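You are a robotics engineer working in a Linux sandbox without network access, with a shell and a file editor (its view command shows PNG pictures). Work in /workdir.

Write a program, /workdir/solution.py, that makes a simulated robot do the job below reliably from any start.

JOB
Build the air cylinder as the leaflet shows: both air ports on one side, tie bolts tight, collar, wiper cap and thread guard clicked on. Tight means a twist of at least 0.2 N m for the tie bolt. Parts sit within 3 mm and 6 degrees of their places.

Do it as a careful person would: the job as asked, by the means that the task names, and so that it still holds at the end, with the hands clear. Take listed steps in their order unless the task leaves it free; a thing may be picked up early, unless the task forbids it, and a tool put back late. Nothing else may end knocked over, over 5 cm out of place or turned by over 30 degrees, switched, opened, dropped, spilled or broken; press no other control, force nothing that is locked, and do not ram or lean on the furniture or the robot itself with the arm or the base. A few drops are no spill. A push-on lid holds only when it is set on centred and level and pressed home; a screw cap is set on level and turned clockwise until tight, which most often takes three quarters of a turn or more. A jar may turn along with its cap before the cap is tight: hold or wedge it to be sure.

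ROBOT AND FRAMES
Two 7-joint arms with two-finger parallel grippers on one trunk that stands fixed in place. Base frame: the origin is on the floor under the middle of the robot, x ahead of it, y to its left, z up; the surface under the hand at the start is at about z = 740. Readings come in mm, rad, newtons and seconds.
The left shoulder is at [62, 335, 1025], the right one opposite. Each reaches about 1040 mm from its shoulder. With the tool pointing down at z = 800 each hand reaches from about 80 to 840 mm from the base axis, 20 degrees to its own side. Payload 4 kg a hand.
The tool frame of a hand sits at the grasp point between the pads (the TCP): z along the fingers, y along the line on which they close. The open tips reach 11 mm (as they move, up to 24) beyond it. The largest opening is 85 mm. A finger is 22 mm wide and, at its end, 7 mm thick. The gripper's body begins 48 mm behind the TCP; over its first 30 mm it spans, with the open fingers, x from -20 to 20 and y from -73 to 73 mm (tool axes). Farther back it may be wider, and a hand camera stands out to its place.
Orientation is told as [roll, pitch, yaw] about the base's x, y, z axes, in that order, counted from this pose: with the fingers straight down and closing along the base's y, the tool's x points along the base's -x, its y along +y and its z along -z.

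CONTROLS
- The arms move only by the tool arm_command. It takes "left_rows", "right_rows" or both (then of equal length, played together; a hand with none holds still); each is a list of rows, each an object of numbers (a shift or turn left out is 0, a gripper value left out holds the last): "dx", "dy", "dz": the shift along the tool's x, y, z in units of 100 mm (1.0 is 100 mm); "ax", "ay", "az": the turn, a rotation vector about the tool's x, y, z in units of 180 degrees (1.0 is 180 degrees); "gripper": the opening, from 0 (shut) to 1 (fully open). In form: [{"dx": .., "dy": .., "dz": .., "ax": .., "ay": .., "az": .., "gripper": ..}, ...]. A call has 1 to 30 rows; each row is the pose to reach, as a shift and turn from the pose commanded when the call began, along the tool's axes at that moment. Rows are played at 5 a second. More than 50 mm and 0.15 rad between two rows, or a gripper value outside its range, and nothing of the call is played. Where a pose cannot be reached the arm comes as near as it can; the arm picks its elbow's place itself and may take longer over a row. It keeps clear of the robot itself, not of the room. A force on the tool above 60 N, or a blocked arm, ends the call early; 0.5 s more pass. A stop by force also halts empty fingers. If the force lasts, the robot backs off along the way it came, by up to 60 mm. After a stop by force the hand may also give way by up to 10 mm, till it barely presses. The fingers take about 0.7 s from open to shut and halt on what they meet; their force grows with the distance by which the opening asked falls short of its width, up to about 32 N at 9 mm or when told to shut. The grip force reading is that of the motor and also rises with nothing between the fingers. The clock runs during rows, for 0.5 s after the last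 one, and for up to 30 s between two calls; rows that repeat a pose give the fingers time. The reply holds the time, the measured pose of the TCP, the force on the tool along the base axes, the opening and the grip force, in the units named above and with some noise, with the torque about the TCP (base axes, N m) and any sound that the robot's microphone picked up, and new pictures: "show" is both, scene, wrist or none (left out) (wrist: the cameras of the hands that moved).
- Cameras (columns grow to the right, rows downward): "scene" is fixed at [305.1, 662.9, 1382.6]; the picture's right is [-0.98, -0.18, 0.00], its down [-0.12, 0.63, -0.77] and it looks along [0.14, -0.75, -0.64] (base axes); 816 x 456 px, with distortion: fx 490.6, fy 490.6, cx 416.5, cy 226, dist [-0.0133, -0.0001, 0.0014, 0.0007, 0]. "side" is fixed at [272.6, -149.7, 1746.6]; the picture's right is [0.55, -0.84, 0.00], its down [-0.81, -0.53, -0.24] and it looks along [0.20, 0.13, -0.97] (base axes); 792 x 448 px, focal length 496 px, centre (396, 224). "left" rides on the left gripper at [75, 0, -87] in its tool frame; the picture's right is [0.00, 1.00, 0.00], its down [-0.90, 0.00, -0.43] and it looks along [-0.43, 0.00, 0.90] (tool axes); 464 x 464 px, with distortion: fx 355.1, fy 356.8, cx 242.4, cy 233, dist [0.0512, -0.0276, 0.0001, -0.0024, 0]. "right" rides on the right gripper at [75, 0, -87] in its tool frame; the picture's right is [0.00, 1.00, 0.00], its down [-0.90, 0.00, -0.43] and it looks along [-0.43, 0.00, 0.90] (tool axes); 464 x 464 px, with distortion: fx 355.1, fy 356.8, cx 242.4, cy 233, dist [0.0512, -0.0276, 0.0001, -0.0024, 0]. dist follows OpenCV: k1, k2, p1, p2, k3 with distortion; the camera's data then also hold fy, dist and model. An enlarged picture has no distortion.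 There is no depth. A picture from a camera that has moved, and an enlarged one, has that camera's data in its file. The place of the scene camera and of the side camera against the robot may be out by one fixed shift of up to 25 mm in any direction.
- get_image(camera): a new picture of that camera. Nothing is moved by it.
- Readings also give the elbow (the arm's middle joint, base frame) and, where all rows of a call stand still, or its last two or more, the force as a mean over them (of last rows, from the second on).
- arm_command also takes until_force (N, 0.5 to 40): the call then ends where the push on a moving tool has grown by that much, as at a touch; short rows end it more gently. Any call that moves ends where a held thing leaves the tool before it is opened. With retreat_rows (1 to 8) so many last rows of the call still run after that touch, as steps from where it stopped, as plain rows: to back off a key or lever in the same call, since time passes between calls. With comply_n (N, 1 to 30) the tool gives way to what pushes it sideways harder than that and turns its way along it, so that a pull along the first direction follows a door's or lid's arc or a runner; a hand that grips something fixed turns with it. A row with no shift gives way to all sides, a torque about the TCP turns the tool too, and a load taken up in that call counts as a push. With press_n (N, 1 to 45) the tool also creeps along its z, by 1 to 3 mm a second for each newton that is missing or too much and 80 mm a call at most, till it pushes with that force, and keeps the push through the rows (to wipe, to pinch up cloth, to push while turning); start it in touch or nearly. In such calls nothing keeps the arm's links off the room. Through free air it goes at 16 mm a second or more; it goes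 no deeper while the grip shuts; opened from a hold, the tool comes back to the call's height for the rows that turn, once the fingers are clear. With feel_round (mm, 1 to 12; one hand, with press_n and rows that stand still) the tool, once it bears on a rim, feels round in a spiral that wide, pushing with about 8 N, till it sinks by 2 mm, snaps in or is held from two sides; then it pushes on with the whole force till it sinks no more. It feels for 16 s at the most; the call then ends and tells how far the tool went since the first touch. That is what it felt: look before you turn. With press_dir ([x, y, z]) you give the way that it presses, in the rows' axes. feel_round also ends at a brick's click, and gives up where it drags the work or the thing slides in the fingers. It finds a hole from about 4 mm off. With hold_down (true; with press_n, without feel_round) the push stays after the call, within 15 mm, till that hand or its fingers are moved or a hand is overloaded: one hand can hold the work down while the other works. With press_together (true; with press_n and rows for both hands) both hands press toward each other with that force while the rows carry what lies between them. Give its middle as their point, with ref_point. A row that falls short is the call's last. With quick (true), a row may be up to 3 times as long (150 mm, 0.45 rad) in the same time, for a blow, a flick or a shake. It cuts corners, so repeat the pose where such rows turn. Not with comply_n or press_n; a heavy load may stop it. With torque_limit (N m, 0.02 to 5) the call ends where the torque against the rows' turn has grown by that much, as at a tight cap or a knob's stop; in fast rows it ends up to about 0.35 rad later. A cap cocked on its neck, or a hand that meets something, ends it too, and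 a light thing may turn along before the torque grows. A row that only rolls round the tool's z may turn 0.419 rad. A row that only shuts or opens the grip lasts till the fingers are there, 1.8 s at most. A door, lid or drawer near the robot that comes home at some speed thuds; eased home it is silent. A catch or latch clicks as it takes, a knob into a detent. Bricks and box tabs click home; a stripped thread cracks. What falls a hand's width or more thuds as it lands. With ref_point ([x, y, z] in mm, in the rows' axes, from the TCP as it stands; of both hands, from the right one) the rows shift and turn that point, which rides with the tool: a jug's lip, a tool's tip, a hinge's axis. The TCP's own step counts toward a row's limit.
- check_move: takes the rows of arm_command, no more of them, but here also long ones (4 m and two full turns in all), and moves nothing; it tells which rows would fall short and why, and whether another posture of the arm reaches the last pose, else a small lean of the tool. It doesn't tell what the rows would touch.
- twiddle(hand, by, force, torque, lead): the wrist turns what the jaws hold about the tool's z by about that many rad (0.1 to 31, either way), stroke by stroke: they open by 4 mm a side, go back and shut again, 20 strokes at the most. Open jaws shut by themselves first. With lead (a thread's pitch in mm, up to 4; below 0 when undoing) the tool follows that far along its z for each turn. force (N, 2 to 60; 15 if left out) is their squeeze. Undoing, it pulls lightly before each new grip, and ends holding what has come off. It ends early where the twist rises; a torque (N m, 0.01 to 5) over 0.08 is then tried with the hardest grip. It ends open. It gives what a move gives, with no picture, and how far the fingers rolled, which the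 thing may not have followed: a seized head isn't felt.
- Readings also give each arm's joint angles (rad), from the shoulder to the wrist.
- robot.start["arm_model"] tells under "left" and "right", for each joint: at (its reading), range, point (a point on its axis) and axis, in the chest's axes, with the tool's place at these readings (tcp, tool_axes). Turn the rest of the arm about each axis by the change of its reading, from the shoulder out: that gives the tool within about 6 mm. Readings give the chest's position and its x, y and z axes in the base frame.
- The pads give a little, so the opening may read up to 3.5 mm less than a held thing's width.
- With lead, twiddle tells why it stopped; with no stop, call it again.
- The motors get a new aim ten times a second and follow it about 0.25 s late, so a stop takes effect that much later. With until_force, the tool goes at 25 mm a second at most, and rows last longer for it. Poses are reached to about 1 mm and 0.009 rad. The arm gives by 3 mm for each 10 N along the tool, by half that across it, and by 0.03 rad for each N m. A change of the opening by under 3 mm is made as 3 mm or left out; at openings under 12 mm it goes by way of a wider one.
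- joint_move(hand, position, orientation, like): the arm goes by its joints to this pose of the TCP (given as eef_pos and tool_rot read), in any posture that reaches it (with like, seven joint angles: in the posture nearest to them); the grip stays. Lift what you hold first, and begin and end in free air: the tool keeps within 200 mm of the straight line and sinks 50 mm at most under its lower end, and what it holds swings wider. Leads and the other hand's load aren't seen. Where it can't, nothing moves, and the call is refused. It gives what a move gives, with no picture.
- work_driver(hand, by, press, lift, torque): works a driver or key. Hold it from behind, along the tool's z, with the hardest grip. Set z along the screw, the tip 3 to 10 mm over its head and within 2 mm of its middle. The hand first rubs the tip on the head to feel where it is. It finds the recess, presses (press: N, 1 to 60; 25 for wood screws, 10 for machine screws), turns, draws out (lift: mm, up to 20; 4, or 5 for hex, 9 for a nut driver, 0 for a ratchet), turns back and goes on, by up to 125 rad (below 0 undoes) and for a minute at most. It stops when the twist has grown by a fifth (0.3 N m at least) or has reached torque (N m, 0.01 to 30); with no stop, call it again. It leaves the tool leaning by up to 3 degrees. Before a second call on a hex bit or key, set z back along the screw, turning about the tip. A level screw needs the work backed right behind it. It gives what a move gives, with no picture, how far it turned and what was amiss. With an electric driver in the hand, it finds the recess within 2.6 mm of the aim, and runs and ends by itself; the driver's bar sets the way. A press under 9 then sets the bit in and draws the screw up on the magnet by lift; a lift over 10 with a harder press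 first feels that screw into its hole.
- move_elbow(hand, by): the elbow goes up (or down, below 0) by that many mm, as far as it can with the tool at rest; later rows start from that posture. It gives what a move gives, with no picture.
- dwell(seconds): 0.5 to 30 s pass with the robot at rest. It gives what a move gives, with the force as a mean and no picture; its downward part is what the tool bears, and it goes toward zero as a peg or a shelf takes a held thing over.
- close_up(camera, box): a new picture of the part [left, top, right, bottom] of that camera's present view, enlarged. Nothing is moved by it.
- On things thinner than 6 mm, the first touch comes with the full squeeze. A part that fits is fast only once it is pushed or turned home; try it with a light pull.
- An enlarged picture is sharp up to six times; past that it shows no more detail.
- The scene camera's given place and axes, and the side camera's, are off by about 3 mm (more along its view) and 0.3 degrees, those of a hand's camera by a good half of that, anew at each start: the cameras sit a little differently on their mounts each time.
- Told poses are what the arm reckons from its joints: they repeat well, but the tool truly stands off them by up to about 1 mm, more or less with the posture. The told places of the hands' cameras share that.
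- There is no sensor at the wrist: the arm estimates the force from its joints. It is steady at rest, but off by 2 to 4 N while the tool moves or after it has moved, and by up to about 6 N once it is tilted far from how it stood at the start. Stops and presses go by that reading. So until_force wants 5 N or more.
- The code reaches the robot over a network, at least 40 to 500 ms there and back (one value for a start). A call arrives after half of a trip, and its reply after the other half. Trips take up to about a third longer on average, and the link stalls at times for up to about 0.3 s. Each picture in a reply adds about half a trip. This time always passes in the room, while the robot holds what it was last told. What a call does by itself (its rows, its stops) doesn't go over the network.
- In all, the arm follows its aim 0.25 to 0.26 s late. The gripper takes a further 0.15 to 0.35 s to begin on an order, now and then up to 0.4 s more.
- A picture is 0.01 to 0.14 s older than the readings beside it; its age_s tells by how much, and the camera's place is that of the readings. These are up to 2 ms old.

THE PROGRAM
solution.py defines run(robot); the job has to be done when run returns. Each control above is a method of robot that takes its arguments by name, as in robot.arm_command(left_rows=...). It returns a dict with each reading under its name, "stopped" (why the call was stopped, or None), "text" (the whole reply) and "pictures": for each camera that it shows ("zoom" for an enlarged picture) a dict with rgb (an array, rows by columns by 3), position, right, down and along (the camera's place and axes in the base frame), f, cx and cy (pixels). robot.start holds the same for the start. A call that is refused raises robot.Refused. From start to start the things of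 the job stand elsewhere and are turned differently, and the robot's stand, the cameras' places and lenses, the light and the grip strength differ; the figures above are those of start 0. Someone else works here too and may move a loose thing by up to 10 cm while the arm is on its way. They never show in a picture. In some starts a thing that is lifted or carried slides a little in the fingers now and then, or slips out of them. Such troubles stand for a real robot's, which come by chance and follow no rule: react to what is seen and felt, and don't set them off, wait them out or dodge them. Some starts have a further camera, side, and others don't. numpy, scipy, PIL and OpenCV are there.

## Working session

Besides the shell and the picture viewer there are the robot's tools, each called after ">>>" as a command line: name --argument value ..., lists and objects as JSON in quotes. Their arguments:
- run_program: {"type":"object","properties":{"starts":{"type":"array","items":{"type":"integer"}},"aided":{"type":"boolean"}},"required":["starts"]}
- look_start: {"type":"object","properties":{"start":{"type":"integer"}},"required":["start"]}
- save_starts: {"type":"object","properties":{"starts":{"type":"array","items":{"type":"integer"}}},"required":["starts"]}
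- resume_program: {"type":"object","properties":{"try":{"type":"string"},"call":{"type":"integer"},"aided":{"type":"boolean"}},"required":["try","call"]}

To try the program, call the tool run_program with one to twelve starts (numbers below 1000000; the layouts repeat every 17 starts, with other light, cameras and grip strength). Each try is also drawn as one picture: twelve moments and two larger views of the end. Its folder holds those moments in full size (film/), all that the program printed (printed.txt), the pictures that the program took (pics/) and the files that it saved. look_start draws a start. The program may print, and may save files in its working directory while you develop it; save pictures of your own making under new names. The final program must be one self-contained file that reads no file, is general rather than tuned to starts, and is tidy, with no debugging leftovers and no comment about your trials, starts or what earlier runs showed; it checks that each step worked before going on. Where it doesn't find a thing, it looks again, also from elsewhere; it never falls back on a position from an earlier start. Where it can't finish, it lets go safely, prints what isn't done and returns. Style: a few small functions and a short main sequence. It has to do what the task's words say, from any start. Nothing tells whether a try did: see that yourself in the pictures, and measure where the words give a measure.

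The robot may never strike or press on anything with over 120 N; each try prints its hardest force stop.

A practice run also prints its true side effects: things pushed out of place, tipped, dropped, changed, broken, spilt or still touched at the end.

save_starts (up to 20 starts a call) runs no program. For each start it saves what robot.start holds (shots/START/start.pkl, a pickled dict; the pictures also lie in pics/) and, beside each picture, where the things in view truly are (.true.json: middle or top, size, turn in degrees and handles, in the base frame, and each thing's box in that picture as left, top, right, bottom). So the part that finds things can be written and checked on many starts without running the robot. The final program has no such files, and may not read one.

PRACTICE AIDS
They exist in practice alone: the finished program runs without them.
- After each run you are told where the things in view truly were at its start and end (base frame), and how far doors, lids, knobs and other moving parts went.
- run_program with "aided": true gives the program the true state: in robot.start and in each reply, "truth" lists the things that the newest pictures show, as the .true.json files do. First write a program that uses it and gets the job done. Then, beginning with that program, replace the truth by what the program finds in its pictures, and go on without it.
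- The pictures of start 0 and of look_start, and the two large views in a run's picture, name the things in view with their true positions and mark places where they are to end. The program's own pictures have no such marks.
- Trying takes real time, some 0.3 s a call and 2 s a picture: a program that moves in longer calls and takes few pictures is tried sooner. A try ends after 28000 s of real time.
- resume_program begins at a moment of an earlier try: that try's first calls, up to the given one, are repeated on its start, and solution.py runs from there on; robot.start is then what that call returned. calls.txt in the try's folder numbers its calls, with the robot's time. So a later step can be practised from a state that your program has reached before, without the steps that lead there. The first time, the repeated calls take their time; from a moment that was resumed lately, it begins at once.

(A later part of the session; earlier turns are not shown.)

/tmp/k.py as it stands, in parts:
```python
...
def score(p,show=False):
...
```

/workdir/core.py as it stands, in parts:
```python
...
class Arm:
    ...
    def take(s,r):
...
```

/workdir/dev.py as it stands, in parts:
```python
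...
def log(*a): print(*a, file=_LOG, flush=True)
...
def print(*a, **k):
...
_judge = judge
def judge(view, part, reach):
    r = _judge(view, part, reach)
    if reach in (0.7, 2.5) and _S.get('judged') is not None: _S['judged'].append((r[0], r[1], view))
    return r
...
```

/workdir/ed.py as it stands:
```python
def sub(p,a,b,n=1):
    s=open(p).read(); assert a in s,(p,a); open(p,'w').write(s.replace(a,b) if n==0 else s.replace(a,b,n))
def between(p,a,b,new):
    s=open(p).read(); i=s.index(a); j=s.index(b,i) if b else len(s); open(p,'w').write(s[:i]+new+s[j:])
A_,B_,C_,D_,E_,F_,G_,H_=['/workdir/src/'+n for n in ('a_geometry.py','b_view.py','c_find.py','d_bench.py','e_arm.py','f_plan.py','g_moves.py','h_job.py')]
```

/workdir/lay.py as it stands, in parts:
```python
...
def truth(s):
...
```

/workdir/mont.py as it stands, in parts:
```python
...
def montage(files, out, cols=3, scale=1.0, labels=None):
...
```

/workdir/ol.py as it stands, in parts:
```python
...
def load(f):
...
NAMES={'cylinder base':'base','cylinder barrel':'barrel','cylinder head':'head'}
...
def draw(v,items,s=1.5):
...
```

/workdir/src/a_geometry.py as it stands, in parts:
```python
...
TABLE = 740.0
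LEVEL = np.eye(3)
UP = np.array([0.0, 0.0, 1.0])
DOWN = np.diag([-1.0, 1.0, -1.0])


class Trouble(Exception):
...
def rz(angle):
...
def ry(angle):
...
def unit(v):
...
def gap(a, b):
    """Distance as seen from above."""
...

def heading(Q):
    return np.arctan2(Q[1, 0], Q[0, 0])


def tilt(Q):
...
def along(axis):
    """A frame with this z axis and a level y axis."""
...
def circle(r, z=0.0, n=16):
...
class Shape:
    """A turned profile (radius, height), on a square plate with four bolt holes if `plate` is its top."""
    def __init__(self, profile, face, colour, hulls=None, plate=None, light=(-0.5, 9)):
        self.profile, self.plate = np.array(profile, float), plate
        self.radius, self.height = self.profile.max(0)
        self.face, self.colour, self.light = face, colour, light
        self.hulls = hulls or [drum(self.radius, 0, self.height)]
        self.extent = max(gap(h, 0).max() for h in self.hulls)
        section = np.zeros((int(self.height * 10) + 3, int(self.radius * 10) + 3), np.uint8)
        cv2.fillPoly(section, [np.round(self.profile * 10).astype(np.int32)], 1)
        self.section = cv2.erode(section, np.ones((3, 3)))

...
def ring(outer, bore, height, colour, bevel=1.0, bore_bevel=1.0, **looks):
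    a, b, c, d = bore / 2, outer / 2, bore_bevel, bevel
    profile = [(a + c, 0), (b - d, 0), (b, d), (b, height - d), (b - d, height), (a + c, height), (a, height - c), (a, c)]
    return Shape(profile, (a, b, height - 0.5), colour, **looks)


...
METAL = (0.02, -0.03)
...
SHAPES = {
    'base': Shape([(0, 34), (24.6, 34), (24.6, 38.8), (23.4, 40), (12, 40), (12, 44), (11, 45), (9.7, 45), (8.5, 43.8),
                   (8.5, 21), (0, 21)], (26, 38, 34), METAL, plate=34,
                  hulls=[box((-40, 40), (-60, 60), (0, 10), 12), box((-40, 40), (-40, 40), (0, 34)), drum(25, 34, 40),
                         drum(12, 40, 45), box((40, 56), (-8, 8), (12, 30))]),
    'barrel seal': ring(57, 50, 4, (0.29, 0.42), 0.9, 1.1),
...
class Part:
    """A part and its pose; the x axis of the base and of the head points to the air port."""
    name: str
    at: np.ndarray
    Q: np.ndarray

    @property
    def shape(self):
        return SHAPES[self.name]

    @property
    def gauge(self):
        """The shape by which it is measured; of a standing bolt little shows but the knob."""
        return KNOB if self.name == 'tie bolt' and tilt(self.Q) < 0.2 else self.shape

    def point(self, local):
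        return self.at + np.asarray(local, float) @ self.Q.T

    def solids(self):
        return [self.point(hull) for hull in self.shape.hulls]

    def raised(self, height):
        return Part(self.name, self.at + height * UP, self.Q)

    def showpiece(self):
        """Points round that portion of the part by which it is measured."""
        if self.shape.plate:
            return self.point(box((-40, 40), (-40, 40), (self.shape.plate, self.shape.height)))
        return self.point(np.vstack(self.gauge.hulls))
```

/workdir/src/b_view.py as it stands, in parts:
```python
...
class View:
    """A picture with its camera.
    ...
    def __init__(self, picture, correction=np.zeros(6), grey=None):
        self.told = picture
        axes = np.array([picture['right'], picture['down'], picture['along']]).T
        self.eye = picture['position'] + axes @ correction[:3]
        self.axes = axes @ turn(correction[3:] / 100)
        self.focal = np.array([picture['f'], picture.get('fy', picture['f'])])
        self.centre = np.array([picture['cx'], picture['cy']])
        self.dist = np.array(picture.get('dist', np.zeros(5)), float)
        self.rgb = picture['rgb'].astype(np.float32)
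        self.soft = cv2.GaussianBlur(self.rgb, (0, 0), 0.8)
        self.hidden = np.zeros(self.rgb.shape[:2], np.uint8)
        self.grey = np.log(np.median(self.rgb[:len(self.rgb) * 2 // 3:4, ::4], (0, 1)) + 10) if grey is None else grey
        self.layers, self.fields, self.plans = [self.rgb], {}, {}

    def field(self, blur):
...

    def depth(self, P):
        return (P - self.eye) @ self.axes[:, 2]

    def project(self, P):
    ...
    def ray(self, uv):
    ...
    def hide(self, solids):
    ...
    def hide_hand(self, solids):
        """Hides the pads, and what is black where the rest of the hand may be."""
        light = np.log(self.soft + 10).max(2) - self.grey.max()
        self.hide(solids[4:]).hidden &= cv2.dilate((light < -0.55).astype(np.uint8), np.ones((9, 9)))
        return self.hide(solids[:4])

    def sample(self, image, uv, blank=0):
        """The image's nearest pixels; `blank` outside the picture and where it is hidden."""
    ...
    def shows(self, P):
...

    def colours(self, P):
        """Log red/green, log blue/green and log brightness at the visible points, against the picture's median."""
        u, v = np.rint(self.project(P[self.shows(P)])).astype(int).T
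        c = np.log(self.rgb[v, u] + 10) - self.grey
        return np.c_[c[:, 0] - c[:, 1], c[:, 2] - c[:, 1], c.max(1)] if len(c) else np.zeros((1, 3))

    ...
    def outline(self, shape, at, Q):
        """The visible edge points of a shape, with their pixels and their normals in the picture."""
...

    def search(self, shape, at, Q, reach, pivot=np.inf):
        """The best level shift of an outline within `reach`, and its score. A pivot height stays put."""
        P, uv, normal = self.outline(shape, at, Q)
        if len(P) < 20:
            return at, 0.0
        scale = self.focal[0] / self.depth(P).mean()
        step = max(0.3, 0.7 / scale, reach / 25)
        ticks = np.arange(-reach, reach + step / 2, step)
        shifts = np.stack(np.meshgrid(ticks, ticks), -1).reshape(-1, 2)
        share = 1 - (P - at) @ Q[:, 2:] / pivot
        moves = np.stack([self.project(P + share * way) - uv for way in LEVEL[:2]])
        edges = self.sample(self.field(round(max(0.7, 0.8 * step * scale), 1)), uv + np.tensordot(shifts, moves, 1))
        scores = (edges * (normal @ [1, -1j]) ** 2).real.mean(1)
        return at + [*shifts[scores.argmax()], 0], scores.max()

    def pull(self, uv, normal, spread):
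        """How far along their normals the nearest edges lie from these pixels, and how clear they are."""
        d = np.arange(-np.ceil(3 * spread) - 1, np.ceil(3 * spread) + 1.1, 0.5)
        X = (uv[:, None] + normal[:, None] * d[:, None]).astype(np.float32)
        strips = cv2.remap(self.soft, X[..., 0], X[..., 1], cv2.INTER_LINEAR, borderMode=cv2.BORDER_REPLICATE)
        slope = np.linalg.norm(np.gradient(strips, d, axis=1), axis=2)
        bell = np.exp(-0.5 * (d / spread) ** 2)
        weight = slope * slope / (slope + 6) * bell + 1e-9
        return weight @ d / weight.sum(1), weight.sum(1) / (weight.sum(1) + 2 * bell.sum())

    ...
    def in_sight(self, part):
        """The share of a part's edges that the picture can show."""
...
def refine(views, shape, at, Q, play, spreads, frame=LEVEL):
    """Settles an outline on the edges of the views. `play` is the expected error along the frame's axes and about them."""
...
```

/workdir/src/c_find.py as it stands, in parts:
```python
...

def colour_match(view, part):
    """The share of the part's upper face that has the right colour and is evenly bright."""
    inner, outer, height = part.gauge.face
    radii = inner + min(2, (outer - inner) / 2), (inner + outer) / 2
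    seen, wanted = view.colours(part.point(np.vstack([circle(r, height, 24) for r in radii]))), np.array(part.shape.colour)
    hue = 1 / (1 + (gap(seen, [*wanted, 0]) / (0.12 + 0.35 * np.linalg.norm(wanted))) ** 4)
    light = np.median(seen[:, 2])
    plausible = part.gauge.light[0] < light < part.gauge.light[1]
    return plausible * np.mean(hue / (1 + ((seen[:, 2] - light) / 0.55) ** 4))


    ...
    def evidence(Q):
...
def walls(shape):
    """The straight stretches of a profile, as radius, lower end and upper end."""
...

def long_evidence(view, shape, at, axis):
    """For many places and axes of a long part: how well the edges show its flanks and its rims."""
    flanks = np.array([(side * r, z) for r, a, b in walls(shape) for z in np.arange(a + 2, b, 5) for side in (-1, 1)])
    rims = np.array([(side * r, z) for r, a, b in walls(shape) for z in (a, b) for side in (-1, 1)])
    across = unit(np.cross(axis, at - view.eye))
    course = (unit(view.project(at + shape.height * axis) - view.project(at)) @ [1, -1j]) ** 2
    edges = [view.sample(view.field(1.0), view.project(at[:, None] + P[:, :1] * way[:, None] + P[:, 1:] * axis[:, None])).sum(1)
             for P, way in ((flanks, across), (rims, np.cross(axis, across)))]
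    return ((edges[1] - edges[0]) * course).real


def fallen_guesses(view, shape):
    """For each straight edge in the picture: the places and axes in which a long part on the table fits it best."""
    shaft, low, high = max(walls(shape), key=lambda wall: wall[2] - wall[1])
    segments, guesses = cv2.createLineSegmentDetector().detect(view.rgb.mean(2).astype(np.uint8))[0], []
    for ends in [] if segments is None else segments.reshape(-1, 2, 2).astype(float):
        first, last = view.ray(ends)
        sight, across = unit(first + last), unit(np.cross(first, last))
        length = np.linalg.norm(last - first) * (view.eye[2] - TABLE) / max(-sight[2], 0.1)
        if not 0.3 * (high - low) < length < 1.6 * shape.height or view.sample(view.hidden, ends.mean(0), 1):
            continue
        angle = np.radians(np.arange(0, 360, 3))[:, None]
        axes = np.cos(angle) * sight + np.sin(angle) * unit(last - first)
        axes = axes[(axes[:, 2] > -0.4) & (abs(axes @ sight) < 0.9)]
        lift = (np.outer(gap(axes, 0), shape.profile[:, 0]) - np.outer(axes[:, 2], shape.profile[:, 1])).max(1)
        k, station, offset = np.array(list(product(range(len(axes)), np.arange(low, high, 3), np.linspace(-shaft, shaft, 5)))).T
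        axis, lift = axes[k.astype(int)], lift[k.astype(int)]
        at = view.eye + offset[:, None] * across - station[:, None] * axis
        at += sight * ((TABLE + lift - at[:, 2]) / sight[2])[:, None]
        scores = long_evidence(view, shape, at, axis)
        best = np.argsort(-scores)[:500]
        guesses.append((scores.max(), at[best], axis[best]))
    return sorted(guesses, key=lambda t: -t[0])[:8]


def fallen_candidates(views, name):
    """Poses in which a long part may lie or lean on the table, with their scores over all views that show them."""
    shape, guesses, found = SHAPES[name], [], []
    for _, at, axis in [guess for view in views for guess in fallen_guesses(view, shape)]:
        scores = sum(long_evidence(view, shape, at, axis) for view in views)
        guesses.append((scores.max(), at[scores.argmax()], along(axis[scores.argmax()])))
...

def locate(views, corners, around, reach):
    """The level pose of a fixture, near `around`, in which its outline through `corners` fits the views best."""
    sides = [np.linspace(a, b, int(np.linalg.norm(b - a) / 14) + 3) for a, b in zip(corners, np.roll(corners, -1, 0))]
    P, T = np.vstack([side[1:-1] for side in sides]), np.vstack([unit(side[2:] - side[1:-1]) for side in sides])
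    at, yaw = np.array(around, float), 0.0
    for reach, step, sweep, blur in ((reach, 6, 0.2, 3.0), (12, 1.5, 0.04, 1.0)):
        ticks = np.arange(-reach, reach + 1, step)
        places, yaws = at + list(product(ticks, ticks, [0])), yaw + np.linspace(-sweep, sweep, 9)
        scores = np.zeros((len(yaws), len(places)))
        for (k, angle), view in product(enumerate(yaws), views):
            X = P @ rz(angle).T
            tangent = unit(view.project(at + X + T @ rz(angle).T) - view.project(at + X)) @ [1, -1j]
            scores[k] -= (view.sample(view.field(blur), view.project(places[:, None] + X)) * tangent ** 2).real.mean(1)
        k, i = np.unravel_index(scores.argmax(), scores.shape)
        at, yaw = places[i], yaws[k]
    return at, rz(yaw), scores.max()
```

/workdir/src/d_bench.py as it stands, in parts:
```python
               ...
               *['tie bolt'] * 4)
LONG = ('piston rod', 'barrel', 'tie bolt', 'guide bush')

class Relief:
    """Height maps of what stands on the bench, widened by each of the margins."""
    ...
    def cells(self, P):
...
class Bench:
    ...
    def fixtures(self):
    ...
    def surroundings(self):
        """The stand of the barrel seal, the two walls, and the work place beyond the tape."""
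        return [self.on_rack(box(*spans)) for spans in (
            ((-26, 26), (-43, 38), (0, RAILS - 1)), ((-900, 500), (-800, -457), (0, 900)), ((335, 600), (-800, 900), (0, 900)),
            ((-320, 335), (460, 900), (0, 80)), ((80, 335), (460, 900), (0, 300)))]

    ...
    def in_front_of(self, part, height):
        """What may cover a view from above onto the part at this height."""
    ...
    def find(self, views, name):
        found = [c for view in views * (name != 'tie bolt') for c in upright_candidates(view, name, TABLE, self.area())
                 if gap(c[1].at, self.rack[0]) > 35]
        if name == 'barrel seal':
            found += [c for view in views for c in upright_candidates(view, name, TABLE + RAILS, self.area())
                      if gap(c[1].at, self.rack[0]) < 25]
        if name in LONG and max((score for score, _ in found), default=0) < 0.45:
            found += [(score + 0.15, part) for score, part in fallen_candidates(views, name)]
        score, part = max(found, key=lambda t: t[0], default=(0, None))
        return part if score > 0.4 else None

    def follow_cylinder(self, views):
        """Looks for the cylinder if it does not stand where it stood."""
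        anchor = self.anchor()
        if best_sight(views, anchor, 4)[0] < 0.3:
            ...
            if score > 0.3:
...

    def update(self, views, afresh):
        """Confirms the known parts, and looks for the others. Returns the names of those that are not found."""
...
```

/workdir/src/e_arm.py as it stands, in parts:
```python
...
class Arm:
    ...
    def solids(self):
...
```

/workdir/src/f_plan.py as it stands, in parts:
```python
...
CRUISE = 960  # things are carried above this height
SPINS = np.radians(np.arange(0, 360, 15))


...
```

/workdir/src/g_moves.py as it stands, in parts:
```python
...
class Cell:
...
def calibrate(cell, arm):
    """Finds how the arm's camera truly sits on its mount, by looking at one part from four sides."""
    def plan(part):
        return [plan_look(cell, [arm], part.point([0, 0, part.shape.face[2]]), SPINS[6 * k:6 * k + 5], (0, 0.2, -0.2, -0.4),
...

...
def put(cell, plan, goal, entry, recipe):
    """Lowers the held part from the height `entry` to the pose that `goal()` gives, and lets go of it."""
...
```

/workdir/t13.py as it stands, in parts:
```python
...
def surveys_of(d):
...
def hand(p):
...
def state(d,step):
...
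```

```bash
cd /workdir; cat > e2.py <<'E'
from ed import *
# shapes
sub(A_,"""        self.extent = max(gap(h, 0).max() for h in self.hulls)
""","""        self.middle, self.two_way = self.height / 2 * UP, False  # two-way: its two ends are alike
""")
sub(A_,"""    return Shape(profile, (a, b, height - 0.5), colour, **looks)
""","""    shape = Shape(profile, (a, b, height - 0.5), colour, **looks)
    shape.two_way = True
    return shape
""")
sub(A_,"""    def point(self, local):""","""    @property
    def middle(self):
        return self.point(self.shape.middle)

    def point(self, local):""")
sub(A_,"""    def showpiece(self):""","""    def reverse(self):
        \"\"\"Takes the other end for its underside.\"\"\"
        self.at, self.Q = self.point(2 * self.shape.middle), self.Q @ DOWN

    def showpiece(self):""")
# views
sub(B_,"""        return self.hide(solids[:4])
""","""        self.hand = self.hide(solids[:4]).hidden.copy()
        return self

    def hide_only(self, solids):
        self.hidden = self.hand.copy()
        return self.hide(solids)
""")
sub(B_,"""        self.hidden = np.zeros(self.rgb.shape[:2], np.uint8)
""","""        self.hidden, self.hand = np.zeros((2, *self.rgb.shape[:2]), np.uint8)
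""")
between(B_,"    def colours(","    def plan(",'''    def tints(self, rgb):
        """Log red/green, log blue/green and log brightness, against the picture's median."""
        c = np.log(rgb + 10) - self.grey
        return np.stack([c[..., 0] - c[..., 1], c[..., 2] - c[..., 1], c.max(-1)], -1)

    def colours(self, P):
        """The tints at those of the points that are visible."""
        u, v = np.rint(self.project(P[self.shows(P)])).astype(int).T
        return self.tints(self.rgb[v, u]) if len(u) else np.zeros((1, 3))

''')
between(B_,"    def search(","    def pull(",'''    def scores(self, outline, shifts, step, share=1):
        """How well an outline lies on edges after each of these shifts, which are `step` apart."""
        P, uv, normal = outline
        moves = np.stack([self.project(P + share * way) - uv for way in LEVEL])
        blur = round(max(0.7, 0.8 * step * self.focal[0] / self.depth(P).mean()), 1)
        return (self.sample(self.field(blur), uv + np.tensordot(shifts, moves, 1)) * (normal @ [1, -1j]) ** 2).real.mean(1)

    def search(self, shape, at, Q, reach, pivot=np.inf):
        """The best level shift of an outline within `reach`, and its score. A pivot height stays put."""
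        P, *_ = outline = self.outline(shape, at, Q)
        if len(P) < 20:
            return at, 0.0
        step = max(0.3, 0.7 * self.depth(P).mean() / self.focal[0], reach / 25)
        ticks = np.arange(-reach, reach + step / 2, step)
        shifts = np.array(list(product(ticks, ticks, [0])))
        scores = self.scores(outline, shifts, step, 1 - (P - at) @ Q[:, 2:] / pivot)
        return at + shifts[scores.argmax()], scores.max()

''')
# finding
between(C_,"def colour_match(","def judge(",'''def hue_match(tints, shape):
    return 1 / (1 + (gap(tints, [*shape.colour, 0]) / (0.12 + 0.35 * np.linalg.norm(shape.colour))) ** 4)


def colour_match(view, part):
    """The share of the part's upper face that has the right colour and is evenly bright."""
    inner, outer, height = part.gauge.face
    height -= min(5, part.shape.height / 2) * (tilt(part.Q) > 0.6)
    radii = inner + min(2, (outer - inner) / 2), (inner + outer) / 2
    seen = view.colours(part.point(np.vstack([circle(r, height, 24) for r in radii])))
    light = np.median(seen[:, 2])
    plausible = part.gauge.light[0] < light < part.gauge.light[1]
    return plausible * np.mean(hue_match(seen, part.shape) / (1 + ((seen[:, 2] - light) / 0.55) ** 4))


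''')
between(C_,"def long_evidence(","def locate(",'''def long_evidence(view, shape, at, axis):
    """For many places and axes of a long part: how well the edges show both of its flanks, and its rims."""
    flanks = np.array([(r, z) for r, a, b in walls(shape) for z in np.arange(a + 2, b, 4)])
    rims = np.array([(r, z) for r, a, b in walls(shape) for z in (a, b)])
    across = unit(np.cross(axis, at - view.eye))
    course = (unit(view.project(at + shape.height * axis) - view.project(at)) @ [1, -1j])[:, None] ** 2

    def edges(P, way):
        return (view.sample(view.crests(), view.project(at[:, None] + P[:, :1] * way[:, None] + P[:, 1:] * axis[:, None])) * course).real

    return (np.minimum(-edges(flanks, across), -edges(flanks, -across)).clip(0) @ np.sqrt(flanks[:, 0])
            + sum(edges(rims, side * np.cross(axis, across)) for side in (-1, 1)) @ np.sqrt(rims[:, 0]) / 2)


def along_edges(view, shape, area):
    """For each straight edge in the picture: the places and axes in which a long part on the table fits it best."""
    shaft, low, high = max(walls(shape), key=lambda wall: wall[2] - wall[1])
    segments, guesses = cv2.createLineSegmentDetector().detect(view.rgb.mean(2).astype(np.uint8))[0], []
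    for ends in [] if segments is None else segments.reshape(-1, 2, 2).astype(float):
        first, last = view.ray(ends)
        sight, across = unit(first + last), unit(np.cross(first, last))
        distance = (view.eye[2] - TABLE - 30) / max(-sight[2], 0.1)
        if (not 0.2 * (high - low) < np.linalg.norm(last - first) * distance < 1.3 * shape.height
                or view.sample(view.hidden, ends.mean(0), 1) or not within(area, view.eye + distance * sight)):
            continue
        angle = np.radians(np.arange(0, 360, 3))[:, None]
        axes = np.cos(angle) * sight + np.sin(angle) * unit(last - first)
        axes = axes[(axes[:, 2] > -0.4) & (abs(axes @ sight) < 0.9)]
        lift = (np.outer(gap(axes, 0), shape.profile[:, 0]) - np.outer(axes[:, 2], shape.profile[:, 1])).max(1)
        k, station, offset = np.array(list(product(range(len(axes)), np.arange(low, high, 3), np.linspace(-shaft, shaft, 3)))).T
        axis, lift = axes[k.astype(int)], lift[k.astype(int)]
        at = view.eye + offset[:, None] * across - station[:, None] * axis
        at += sight * ((TABLE + lift - at[:, 2]) / sight[2])[:, None]
        scores = long_evidence(view, shape, at, axis)
        best = np.argsort(-scores)[:1000]
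        guesses.append((scores.max(), at[best], axis[best]))
    return sorted(guesses, key=lambda t: -t[0])[:8]


def long_guesses(views, name, area):
    """Rough poses in which a long part may lie or lean on the table, with their evidence."""
    guesses = []
    for _, at, axis in [guess for view in views for guess in along_edges(view, SHAPES[name], area)]:
        scores = sum(long_evidence(view, SHAPES[name], at, axis) for view in views)
        guesses.append((scores.max(), Part(name, at[scores.argmax()], along(axis[scores.argmax()]))))
    return guesses


def blobs(views, name, points):
    """Those three of the points at which the views most agree on the colour of a part, or on edges if it is grey."""
    shape, votes, seen, found = SHAPES[name], 0, 0.4, []
    for view in views:
        likeness = abs(view.field(1.0)) if shape.colour is METAL else hue_match(view.tints(view.soft), shape)
        spread, uv = 0.75 * shape.face[1] * view.focal[0] / (view.eye[2] - TABLE), view.project(points)
        votes = votes + np.sqrt(view.sample(cv2.GaussianBlur(likeness * (view.hidden == 0), (0, 0), spread), uv))
        seen = seen + (view.sample(view.hidden, uv, 1) == 0)
    votes = votes / seen
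    for _ in range(3):
        found.append(points[votes.argmax()])
        votes[gap(points, found[-1]) < 50] = 0
    return found


def short_guesses(views, name, middle):
    """Rough poses, at any tilt, of a short part whose middle is near this point, with their evidence."""
    shape, guesses = SHAPES[name], []
    shifts = np.array(list(product(np.linspace(-12, 12, 11), repeat=3)))
    for slope in np.linspace(0, np.pi, 13)[:7 if shape.two_way else 13]:
        for yaw, spin in product(np.linspace(0, 2 * np.pi, max(1, int(24 * np.sin(slope))), False), SPINS[:6 if shape.plate else 1]):
            Q = rz(yaw) @ ry(slope) @ rz(spin)
            outlines = [(view, view.outline(shape, middle - Q @ shape.middle, Q)) for view in views]
            scores = sum(view.scores([x[::len(P) // 90 + 1] for x in (P, *rest)], shifts, 1.6)
                         for view, (P, *rest) in outlines if len(P) >= 20) + 0 * shifts[:, 0]
            guesses.append((scores.max(), Part(name, middle + shifts[scores.argmax()] - Q @ shape.middle, Q)))
    return guesses


def agreement(views, part):
    """How well the views show the part (0 to 1), as far as they have it in sight."""
    return sum(judge(view, part, 1)[0] for view in views) / (sum(np.sqrt(view.in_sight(part)) for view in views) + 0.3)


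def settled(views, guesses):
    """The best of these rough poses fitted to all views, with their scores, the best first."""
    found = []
    for _, part in sorted(guesses, key=lambda t: -t[0])[:16]:
        for spreads in ((4, 3, 3, 2, 2), (2, 1.5, 1.5, 1, 1, 1)):
            part.at, part.Q = refine(views, part.shape, part.at, part.Q, (3, 3, 3, 0.1, 0.1, 0.1), spreads)
        found.append((agreement(views, part), part))
    return sorted(found, key=lambda t: -t[0])


''')
sub(B_,"    def depth(",'''    def crests(self):
        """The edge field close to the very edges, so that a strong edge is no wider than a faint one."""
        if 'crests' not in self.fields:
            lines = cv2.Canny(self.soft.astype(np.uint8), 12, 24, L2gradient=True)
            self.fields['crests'] = self.field(1.0) * (cv2.dilate(lines, np.ones((3, 3))) > 0)
        return self.fields['crests']

    def depth(''')
sub(A_,"def heading(",'''def within(area, P):
    """Whether points lie over an area, given as its x range and its y range."""
    low, high = np.transpose(area)
    return ((P[..., :2] > low) & (P[..., :2] < high)).all(-1)


def heading(''')
sub(A_,"DOWN = np.diag([-1.0, 1.0, -1.0])\n","DOWN = np.diag([-1.0, 1.0, -1.0])\nSPINS = np.radians(np.arange(0, 360, 15))\n")
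sub(F_,"SPINS = np.radians(np.arange(0, 360, 15))\n","")
# bench
sub(D_,"LONG = ('piston rod', 'barrel', 'tie bolt', 'guide bush')","LONG = ('piston rod', 'barrel', 'tie bolt')")
sub(D_,"""        if name in LONG and max((score for score, _ in found), default=0) < 0.45:
            found += [(score + 0.15, part) for score, part in fallen_candidates(views, name)]
""","")
sub(D_,"""            ((-320, 335), (460, 900), (0, 80)), ((80, 335), (460, 900), (0, 300)))]""","""            ((-320, 335), (460, 900), (0, 80)), ((80, 335), (460, 900), (0, 300)), ((-900, -312), (-800, 900), (0, 0.1)))]""")
sub(D_,'"""The stand of the barrel seal, the two walls, and the work place beyond the tape."""','"""The stand of the barrel seal, the two walls, the work place beyond the tape, and the table\'s front edge."""')
sub(D_,"    def follow_cylinder(",'''    def perches(self, area):
        """Points over an area at which the middle of a fallen part may be: just above the table or above other things."""
        P = np.stack(np.meshgrid(*(np.arange(*span, 4) for span in (*area, (TABLE + 4, TABLE + 200)))), -1).reshape(-1, 3)
        relief = Relief(self.fixtures()[-2:] + [s for part in self.loose + self.built for s in part.solids()])
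        return P[P[:, 2] < relief.maps[-1].take(relief.cells(P)) + 28]

    def lookalikes(self, name):
        """The solids of the known things that could be taken for this part."""
        shape = SHAPES[name]
        if shape.colour is METAL:
            return self.fixtures() + [s for p in self.loose + self.built if p.shape.colour is METAL for s in p.solids()]
        parts = self.loose + self.built
        return (self.fixtures()[:-2] + [p.solids()[-1] for p in parts if p.shape.plate]
                + [s for p in parts if hue_match(np.array([*p.shape.colour, 0]), shape) > 0.1 for s in p.solids()])

    def hints(self, views, name):
        """The places at which a part that does not stand on the table is most likely to be."""
        views, found = [view.hide_only(self.lookalikes(name)) for view in views], []
        if name not in LONG:
            return blobs(views, name, self.perches(self.area()))
        for _, part in settled(views, long_guesses(views, name, self.area())):
            found += [part.middle] * all(gap(part.middle, other) > 50 for other in found)
        return found[:3]

    def identify(self, views, name, near):
        """The pose in which close views of a place show a part best, and its score."""
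        views, area = [view.hide_only(self.lookalikes(name)) for view in views], [(x - 70, x + 70) for x in near[:2]]
        if name in LONG:
            return max(settled(views, long_guesses(views, name, area)), key=lambda t: t[0], default=(0, None))
        middle = blobs(views, name, self.perches(area))[0]
        views = [view.hide_only(self.in_front_of(None, middle[2] + 6)) for view in views]
        return settled(views, short_guesses(views, name, middle))[0]

    def follow_cylinder(''')
E
python3 e2.py; grep -n "extent" src/*.py
cat > t20.py <<'E'
# stage A on the drop experiment: t20.py names...
from t13 import *
from multiprocessing import Pool
def truth_at(d,call):
    R=pickle.load(open(d+'/dev.pkl','rb'))['replies']; T={}
    for k in [k for k in R if R[k][0]=='get_image' and k<=call][-6:]:
        for t in R[k][1].get('truth',[]): T[(NAMES.get(t['name'],t['name']),*np.round(t['centre'],-1))]=(NAMES.get(t['name'],t['name']),np.array(t['centre']),t['tilt'])
    return list(T.values())
def one(spec):
    d,k,names=spec; step,call,cur=surveys_of(d)[k]
    b,corr=state(d,step); views=[View(p,corr[h]).hide_hand(hand(p)) for p,h in ((load(f),h) for f,h in cur)]
    miss=b.update(views,0); T=truth_at(d,call) if '038' in d else []; out=[]
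    for name in dict.fromkeys(miss):
        if names and not any(n in name for n in names): continue
        t0=time.time(); H=b.hints(views,name)
        tr=[(c,t) for n,c,t in T if n==name and not any(p.name==name and gap(p.middle,c)<8 for p in b.loose)]
        out.append(f"{d[5:8]}_{d[-2:]}:{k} {name} {time.time()-t0:.0f}s "+(' '.join(f'[z{c[2]:.0f} tilt{t} d'+str([int(np.linalg.norm(h-c)) for h in H])+']' for c,t in tr) or str(np.round(H).tolist())))
    return '\n'.join(out)
if __name__=='__main__':
    k=[int(x) for x in sys.argv[1].split(',')]; names=sys.argv[2:]
    specs=[(d,i,names) for d in sorted(glob.glob('runs/038_*')) for i in k]
    if 'rod' in names: specs+=[('runs/035_start40',0,names)]
    for r in Pool(2).imap(one,specs): print(r,flush=True)
E
time OMP_NUM_THREADS=1 python3 t20.py 2 bolt guard bush cap collar
```

```text
038_68:2 collar 1s [[563.0, 189.0, 756.0], [631.0, 329.0, 744.0], [715.0, 329.0, 744.0]]
038_68:2 guide bush 0s [z752 tilt90 d[4, 314, 209]]
038_68:2 tie bolt 12s [z748 tilt86 d[145, 0]] [z759 tilt95 d[1, 146]]
038_69:2 guide bush 0s [z752 tilt90 d[8, 696, 711]]
038_69:2 tie bolt 11s [z748 tilt86 d[61, 5, 339]] [z761 tilt97 d[0, 64, 278]]
038_71:2 guide bush 0s [z787 tilt0 d[260, 293, 244]]
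038_71:2 tie bolt 10s [z754 tilt92 d[100, 1, 75]] [z748 tilt86 d[0, 101, 136]]
038_72:2 thread guard 0s [[404.0, 112.0, 744.0], [312.0, -152.0, 764.0], [564.0, -224.0, 744.0]]
038_72:2 tie bolt 11s [z758 tilt94 d[2, 155, 480]] [z750 tilt85 d[160, 12, 374]]
038_73:2 guide bush 1s [z751 tilt90 d[5, 156, 160]]
038_73:2 tie bolt 13s [z748 tilt86 d[51, 1]] [z753 tilt90 d[1, 53]]
038_75:2 tie bolt 11s [z748 tilt86 d[0]] [z748 tilt86 d[28]]
038_76:2 tie bolt 9s [z761 tilt97 d[22]] [z760 tilt95 d[1]]
038_77:2 tie bolt 10s [z748 tilt86 d[0, 144]] [z758 tilt94 d[146, 1]]
real	0m55.622s
user	1m46.498s
sys	0m0.779s
```

```bash
cd /workdir; time OMP_NUM_THREADS=1 python3 t20.py 4 rod barrel seal disc bumper
```

```text
038_69:4 stepped seal 1s [z784 tilt15 d[17, 59, 52]]
038_69:4 piston seal 1s [z763 tilt62 d[10, 269, 258]]
038_69:4 barrel 10s [z769 tilt90 d[1, 118, 104]]
038_69:4 piston rod 18s [z757 tilt97 d[138, 225, 521]]
038_71:4 bumper ring 1s [z784 tilt19 d[4, 52, 215]]


038_75:4 barrel 11s [z769 tilt90 d[0, 148, 495]]
038_75:4 piston rod 19s [z757 tilt97 d[143, 66, 75]]
038_76:4 stepped seal 1s [z759 tilt41 d[13, 53, 51]]
038_76:4 piston rod 15s [z756 tilt97 d[126, 172]]
038_77:4 bumper ring 1s [z744 tilt180 d[583, 623, 790]]
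038_77:4 barrel 8s [z769 tilt90 d[2, 545, 325]]
035_40:0 piston rod 14s [[715.0, -85.0, 758.0], [700.0, -30.0, 774.0], [503.0, -484.0, 747.0]]
real	1m17.292s
user	2m9.809s
sys	0m0.797s
```

```bash
cd /workdir; cat > t14.py <<'E'
# show best fallen candidates: t14.py 035_40:0 name
from t13 import *
a=sys.argv[1].split(':'); name=sys.argv[2]; d=glob.glob('runs/'+a[0].replace('_','_*')+'*')[0]; step,call,cur=surveys_of(d)[int(a[1])]
b,corr=state(d,step); views=[View(p,corr[h]).hide_hand(hand(p)) for p,h in ((load(f),h) for f,h in cur)]
print(b.update(views,0)); views=[v.hide_only(b.lookalikes(name)) for v in views]
g=sorted(long_guesses(views,name,b.area()),key=lambda t:-t[0]); print([(round(s),p.middle.round().tolist(),round(p.Q[2,2],2)) for s,p in g[:10]])
r=settled(views,g)
for s,p in r[:6]: print(round(s,2),p.middle.round(),p.Q[:,2],[(round(v.search(p.shape,p.at,p.Q,2)[1],2),round(colour_match(v,p),2),round(v.in_sight(p),2)) for v in views if v.in_sight(p)>0.05])
ims=[]
for v in views:
    im=draw(v,[(p.shape,p.at,p.Q,c) for (s,p),c in zip(r[:3],((0,255,0),(0,255,255),(255,0,255)))],1.15)
    cs=cv2.findContours(cv2.resize(v.hidden,None,fx=1.15,fy=1.15),cv2.RETR_LIST,cv2.CHAIN_APPROX_SIMPLE)[0]; cv2.drawContours(im,cs,-1,(0,0,255),1)
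    ims.append(im)
montage(ims,'m1.png',3,1.0)
E
python3 t14.py 035_40:0 'piston rod'
```

```text
['piston rod']
[(85, [700.0, -66.0, 762.0], np.float64(-0.19)), (84, [700.0, -76.0, 768.0], np.float64(0.06)), (84, [702.0, -76.0, 768.0], np.float64(0.06)), (83, [699.0, -30.0, 770.0], np.float64(-0.29)), (82, [702.0, -76.0, 768.0], np.float64(0.06)), (82, [702.0, -41.0, 774.0], np.float64(0.16)), (81, [701.0, -31.0, 767.0], np.float64(-0.25)), (78, [507.0, -481.0, 757.0], np.float64(-0.12)), (78, [699.0, -61.0, 768.0], np.float64(0.07)), (77, [702.0, -45.0, 774.0], np.float64(0.16))]
0.33 [715. -85. 758.] [ 0.04  0.97 -0.24] [(np.float64(0.4), np.float64(0.99), np.float64(0.3)), (np.float64(0.42), np.float64(0.99), np.float64(0.3)), (np.float64(0.35), np.float64(0.99), np.float64(0.3)), (np.float64(0.31), np.float64(0.99), np.float64(0.34))]
0.26 [701. -78. 769.] [-0.02  1.    0.  ] [(np.float64(0.3), np.float64(0.99), np.float64(0.3)), (np.float64(0.35), np.float64(0.99), np.float64(0.3)), (np.float64(0.27), np.float64(0.99), np.float64(0.33)), (np.float64(0.31), np.float64(0.98), np.float64(0.46)), (np.float64(0.19), np.float64(0.88), np.float64(0.15))]
0.22 [701. -68. 774.] [-0.03  1.    0.08] [(np.float64(0.29), np.float64(0.99), np.float64(0.32)), (np.float64(0.4), np.float64(0.99), np.float64(0.32)), (np.float64(0.16), np.float64(0.99), np.float64(0.34)), (np.float64(0.21), np.float64(0.98), np.float64(0.49)), (np.float64(0.17), np.float64(0.88), np.float64(0.16))]
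0.21 [706. -77. 769.] [-0.11  0.99 -0.01] [(np.float64(0.27), np.float64(0.99), np.float64(0.31)), (np.float64(0.32), np.float64(0.99), np.float64(0.31)), (np.float64(0.24), np.float64(0.99), np.float64(0.31)), (np.float64(0.31), np.float64(0.99), np.float64(0.36))]
0.21 [706. -77. 768.] [-0.11  0.99 -0.01] [(np.float64(0.26), np.float64(0.99), np.float64(0.31)), (np.float64(0.33), np.float64(0.99), np.float64(0.31)), (np.float64(0.26), np.float64(0.99), np.float64(0.31)), (np.float64(0.3), np.float64(0.99), np.float64(0.36))]
0.13 [700. -30. 774.] [ 0.   -0.95 -0.32] [(np.float64(0.15), np.float64(0.97), np.float64(0.55)), (np.float64(0.12), np.float64(0.94), np.float64(0.83)), (np.float64(0.16), np.float64(0.99), np.float64(0.51)), (np.float64(0.17), np.float64(0.98), np.float64(0.81))]
```

View /workdir/m1.png

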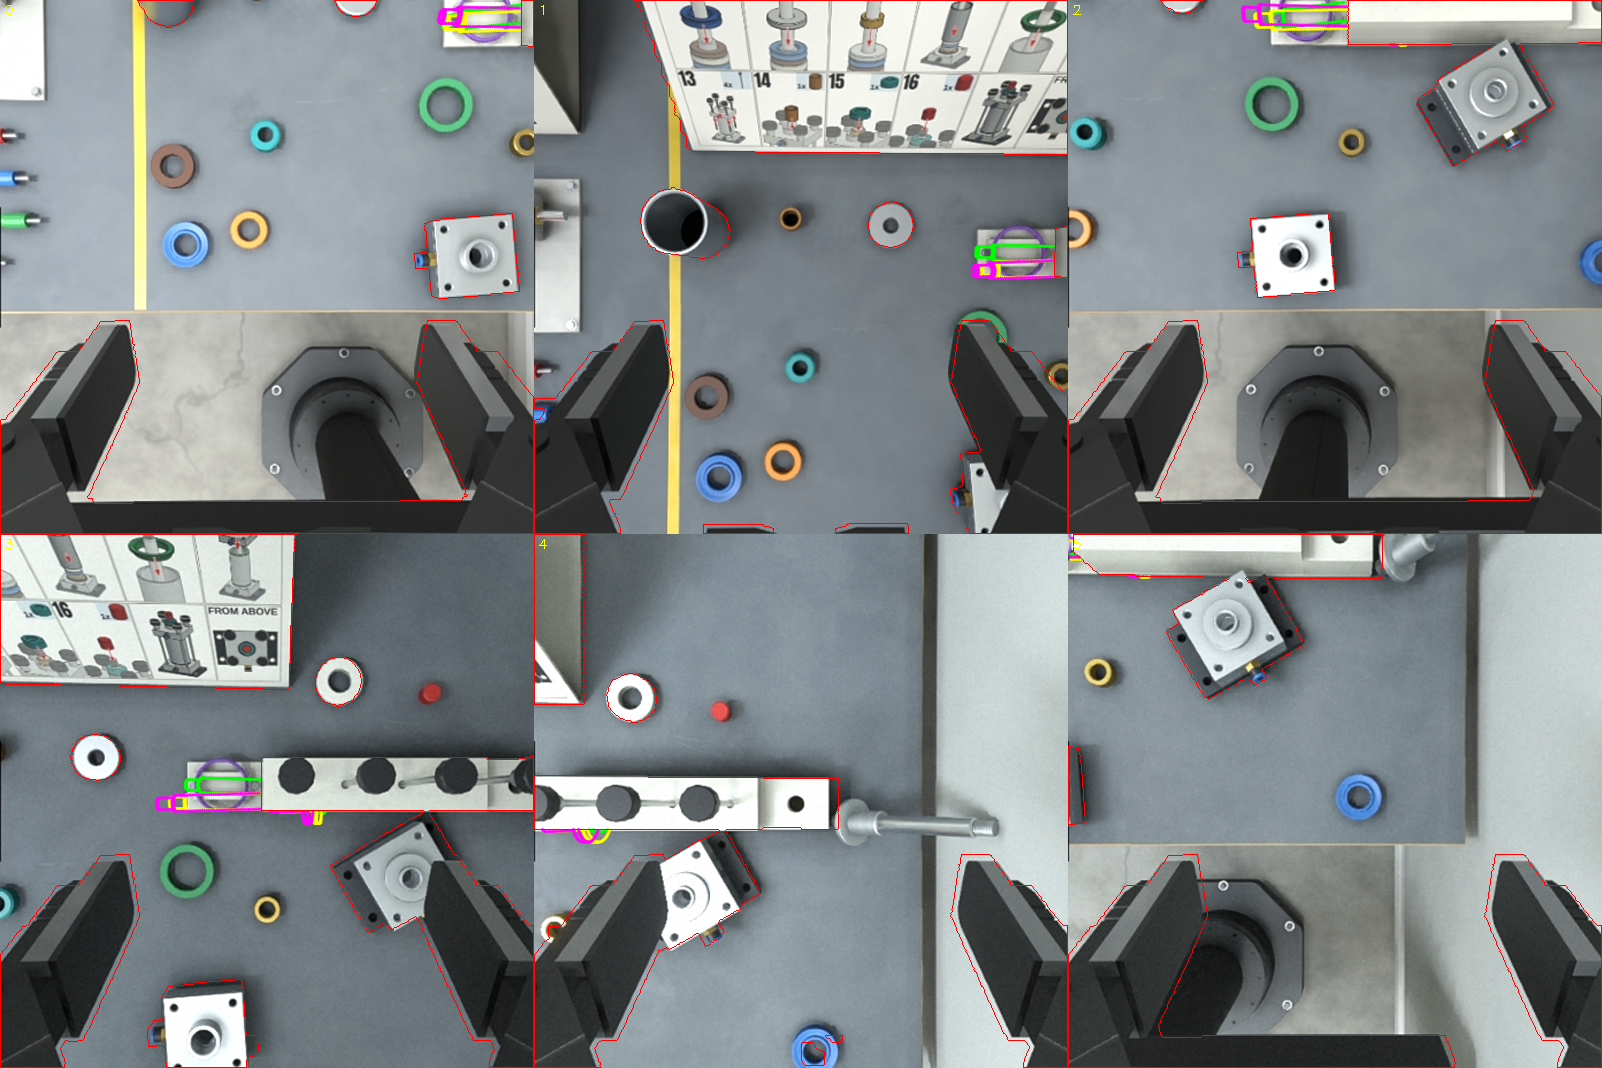

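```bash
cd /workdir; cat > e3.py <<'E'
from ed import *
sub(C_,"""        scores = sum(long_evidence(view, SHAPES[name], at, axis) for view in views)
        guesses.append((scores.max(), Part(name, at[scores.argmax()], along(axis[scores.argmax()]))))
""","""        scores = sum(long_evidence(view, SHAPES[name], at, axis) for view in views)
        part = Part(name, at[scores.argmax()], along(axis[scores.argmax()]))
        guesses.append((scores.max() / (0.5 + sum(view.in_sight(part) for view in views)), part))
""")
sub(D_,"""        shape = SHAPES[name]
        if shape.colour is METAL:
            return self.fixtures() + [s for p in self.loose + self.built if p.shape.colour is METAL for s in p.solids()]
        parts = self.loose + self.built
""","""        shape, parts = SHAPES[name], self.loose + self.built
        if shape.colour is METAL:
            return self.solids() + self.surroundings()[:1]
""")
E
python3 e3.py; python3 t14.py 035_40:0 'piston rod' | sed 's/np.float64//g' | cut -c1-400; cp m1.png m2.png; python3 t14.py 038_75:4 'piston rod' | sed 's/np.float64//g' | cut -c1-400
```

```text
['piston rod']
[(52, [967.0, -480.0, 757.0], (-0.12)), (44, [804.0, -481.0, 759.0], (-0.15)), (36, [929.0, -481.0, 757.0], (-0.12)), (33, [507.0, -481.0, 757.0], (-0.12)), (32, [764.0, -480.0, 760.0], (-0.07)), (28, [698.0, -454.0, 802.0], (0.64)), (25, [644.0, -482.0, 757.0], (-0.12)), (24, [699.0, -446.0, 818.0], (0.85)), (20, [756.0, -168.0, 799.0], (0.6)), (19, [405.0, 108.0, 828.0], (0.98))]
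0.42 [ 700. -440.  815.] [ 0.01 -0.63  0.77] [((0.52), (0.98), (0.92)), ((0.51), (0.98), (0.4))]
0.38 [ 699. -443.  813.] [ 0.01 -0.68  0.73] [((0.44), (0.97), (0.93)), ((0.51), (0.98), (0.4))]
0.31 [ 976. -482.  754.] [-1.   -0.02 -0.07] [((0.46), (0.99), (0.37))]
0.21 [ 638. -476.  774.] [-1.   -0.    0.03] [((0.4), (1.0), (1.0)), ((0.15), (0.83), (0.91))]
0.14 [ 761. -474.  781.] [0.99 0.03 0.1 ] [((0.27), (0.99), (1.0)), ((0.06), (0.82), (0.52))]
0.14 [427. -70. 758.] [ 0.95  0.03 -0.32] [((0.07), (0.98), (0.45)), ((0.25), (0.94), (0.9)), ((0.18), (0.99), (0.22)), ((0.17), (0.99), (0.52))]
['barrel', 'piston rod', 'tie bolt', 'tie bolt']
[(39, [666.0, -213.0, 761.0], (-0.17)), (37, [651.0, -229.0, 781.0], (0.27)), (36, [643.0, -216.0, 758.0], (-0.11)), (34, [619.0, -226.0, 758.0], (-0.15)), (33, [611.0, -228.0, 758.0], (-0.14)), (32, [642.0, -200.0, 826.0], (0.95)), (31, [645.0, -216.0, 759.0], (-0.09)), (31, [614.0, -228.0, 757.0], (-0.11)), (30, [624.0, -226.0, 757.0], (-0.13)), (29, [601.0, -227.0, 762.0], (-0.19))]
0.28 [ 664. -215.  734.] [-0.92 -0.33  0.2 ] [((0.29), (0.99), (0.52)), ((0.33), (0.99), (0.43)), ((0.29), (0.99), (0.45)), ((0.39), (0.99), (0.54))]
0.2 [ 653. -224.  769.] [-0.92 -0.32  0.22] [((0.17), (0.99), (0.43)), ((0.15), (0.99), (0.31)), ((0.14), (0.99), (0.52)), ((0.46), (0.99), (0.44))]
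0.13 [ 625. -232.  774.] [ 0.82  0.36 -0.44] [((0.11), (0.96), (0.89)), ((0.23), (0.0), (0.35)), ((0.27), (0.52), (0.79)), ((0.32), (0.92), (0.9))]
0.1 [ 621. -224.  752.] [ 0.92  0.25 -0.3 ] [((0.21), (0.9), (0.91)), ((0.16), (0.0), (0.67)), ((0.15), (0.53), (0.71)), ((0.25), (0.79), (0.87))]
0.1 [ 648. -200.  824.] [-0.33  0.14  0.93] [((0.02), (0.94), (0.43)), ((0.3), (0.85), (0.92)), ((0.19), (0.83), (0.32)), ((-0.06), (0.9), (0.45))]
0.09 [ 594. -230.  763.] [ 0.93  0.25 -0.26] [((0.26), (0.0), (1.0)), ((0.23), (0.83), (0.79)), ((0.25), (0.91), (0.96)), ((0.19), (0.0), (0.93))]
```

```bash
cd /workdir; python3 - <<'E'
from lay import truth
for L in range(17):
    T=truth(L); r=[t for t in T if t['name']=='piston rod'][0]; s=[t for t in T if t['name']=='barrel seal'][0]
    print(L,r['centre'],r.get('tilt'),r['yaw'],'seal',s['centre'][:2], 'min y rel',min(t['centre'][1] for t in T)-s['centre'][1], 'min x rel',min(t['centre'][0] for t in T)-s['centre'][0])
E
python3 t14.py 038_75:4 'piston rod' >/dev/null
```

```text
0 [309.0, -172.0, 828.0] 0 -171.0 seal [565.0, -40.0] min y rel -322.0 min x rel -256.0
1 [734.0, -277.0, 828.0] 0 149.0 seal [565.0, -40.0] min y rel -296.0 min x rel -261.0
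2 [862.0, -194.0, 828.0] 0 -151.0 seal [665.0, -40.0] min y rel -364.0 min x rel -251.0
3 [497.0, -223.0, 828.0] 0 -165.0 seal [665.0, -140.0] min y rel -371.0 min x rel -262.0
4 [652.0, -382.0, 828.0] 0 -77.0 seal [565.0, -40.0] min y rel -342.0 min x rel -228.0
5 [591.0, -359.0, 828.0] 0 -151.0 seal [715.0, -90.0] min y rel -269.0 min x rel -255.0
6 [697.0, -440.0, 812.0] 40 86.0 seal [715.0, -40.0] min y rel -400.0 min x rel -262.0
7 [492.0, -518.0, 828.0] 0 138.0 seal [715.0, -140.0] min y rel -378.0 min x rel -250.0
8 [466.0, -237.0, 828.0] 0 104.0 seal [565.0, -140.0] min y rel -294.0 min x rel -279.0
9 [723.0, -178.0, 828.0] 0 71.0 seal [565.0, -40.0] min y rel -245.0 min x rel -251.0
10 [594.0, -174.0, 828.0] 0 145.0 seal [715.0, -90.0] min y rel -240.0 min x rel -271.0
11 [666.0, -235.0, 828.0] 0 -177.0 seal [565.0, -40.0] min y rel -325.0 min x rel -266.0
12 [869.0, -270.0, 828.0] 0 -106.0 seal [715.0, -90.0] min y rel -353.0 min x rel -301.0
13 [823.0, -310.0, 828.0] 0 9.0 seal [665.0, -40.0] min y rel -355.0 min x rel -259.0
14 [305.0, -250.0, 828.0] 0 -81.0 seal [565.0, -40.0] min y rel -217.0 min x rel -266.0
15 [495.0, -227.0, 828.0] 0 -156.0 seal [715.0, -90.0] min y rel -289.0 min x rel -293.0
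16 [810.0, -404.0, 756.0] 97 81.0 seal [665.0, -90.0] min y rel -314.0 min x rel -289.0
```

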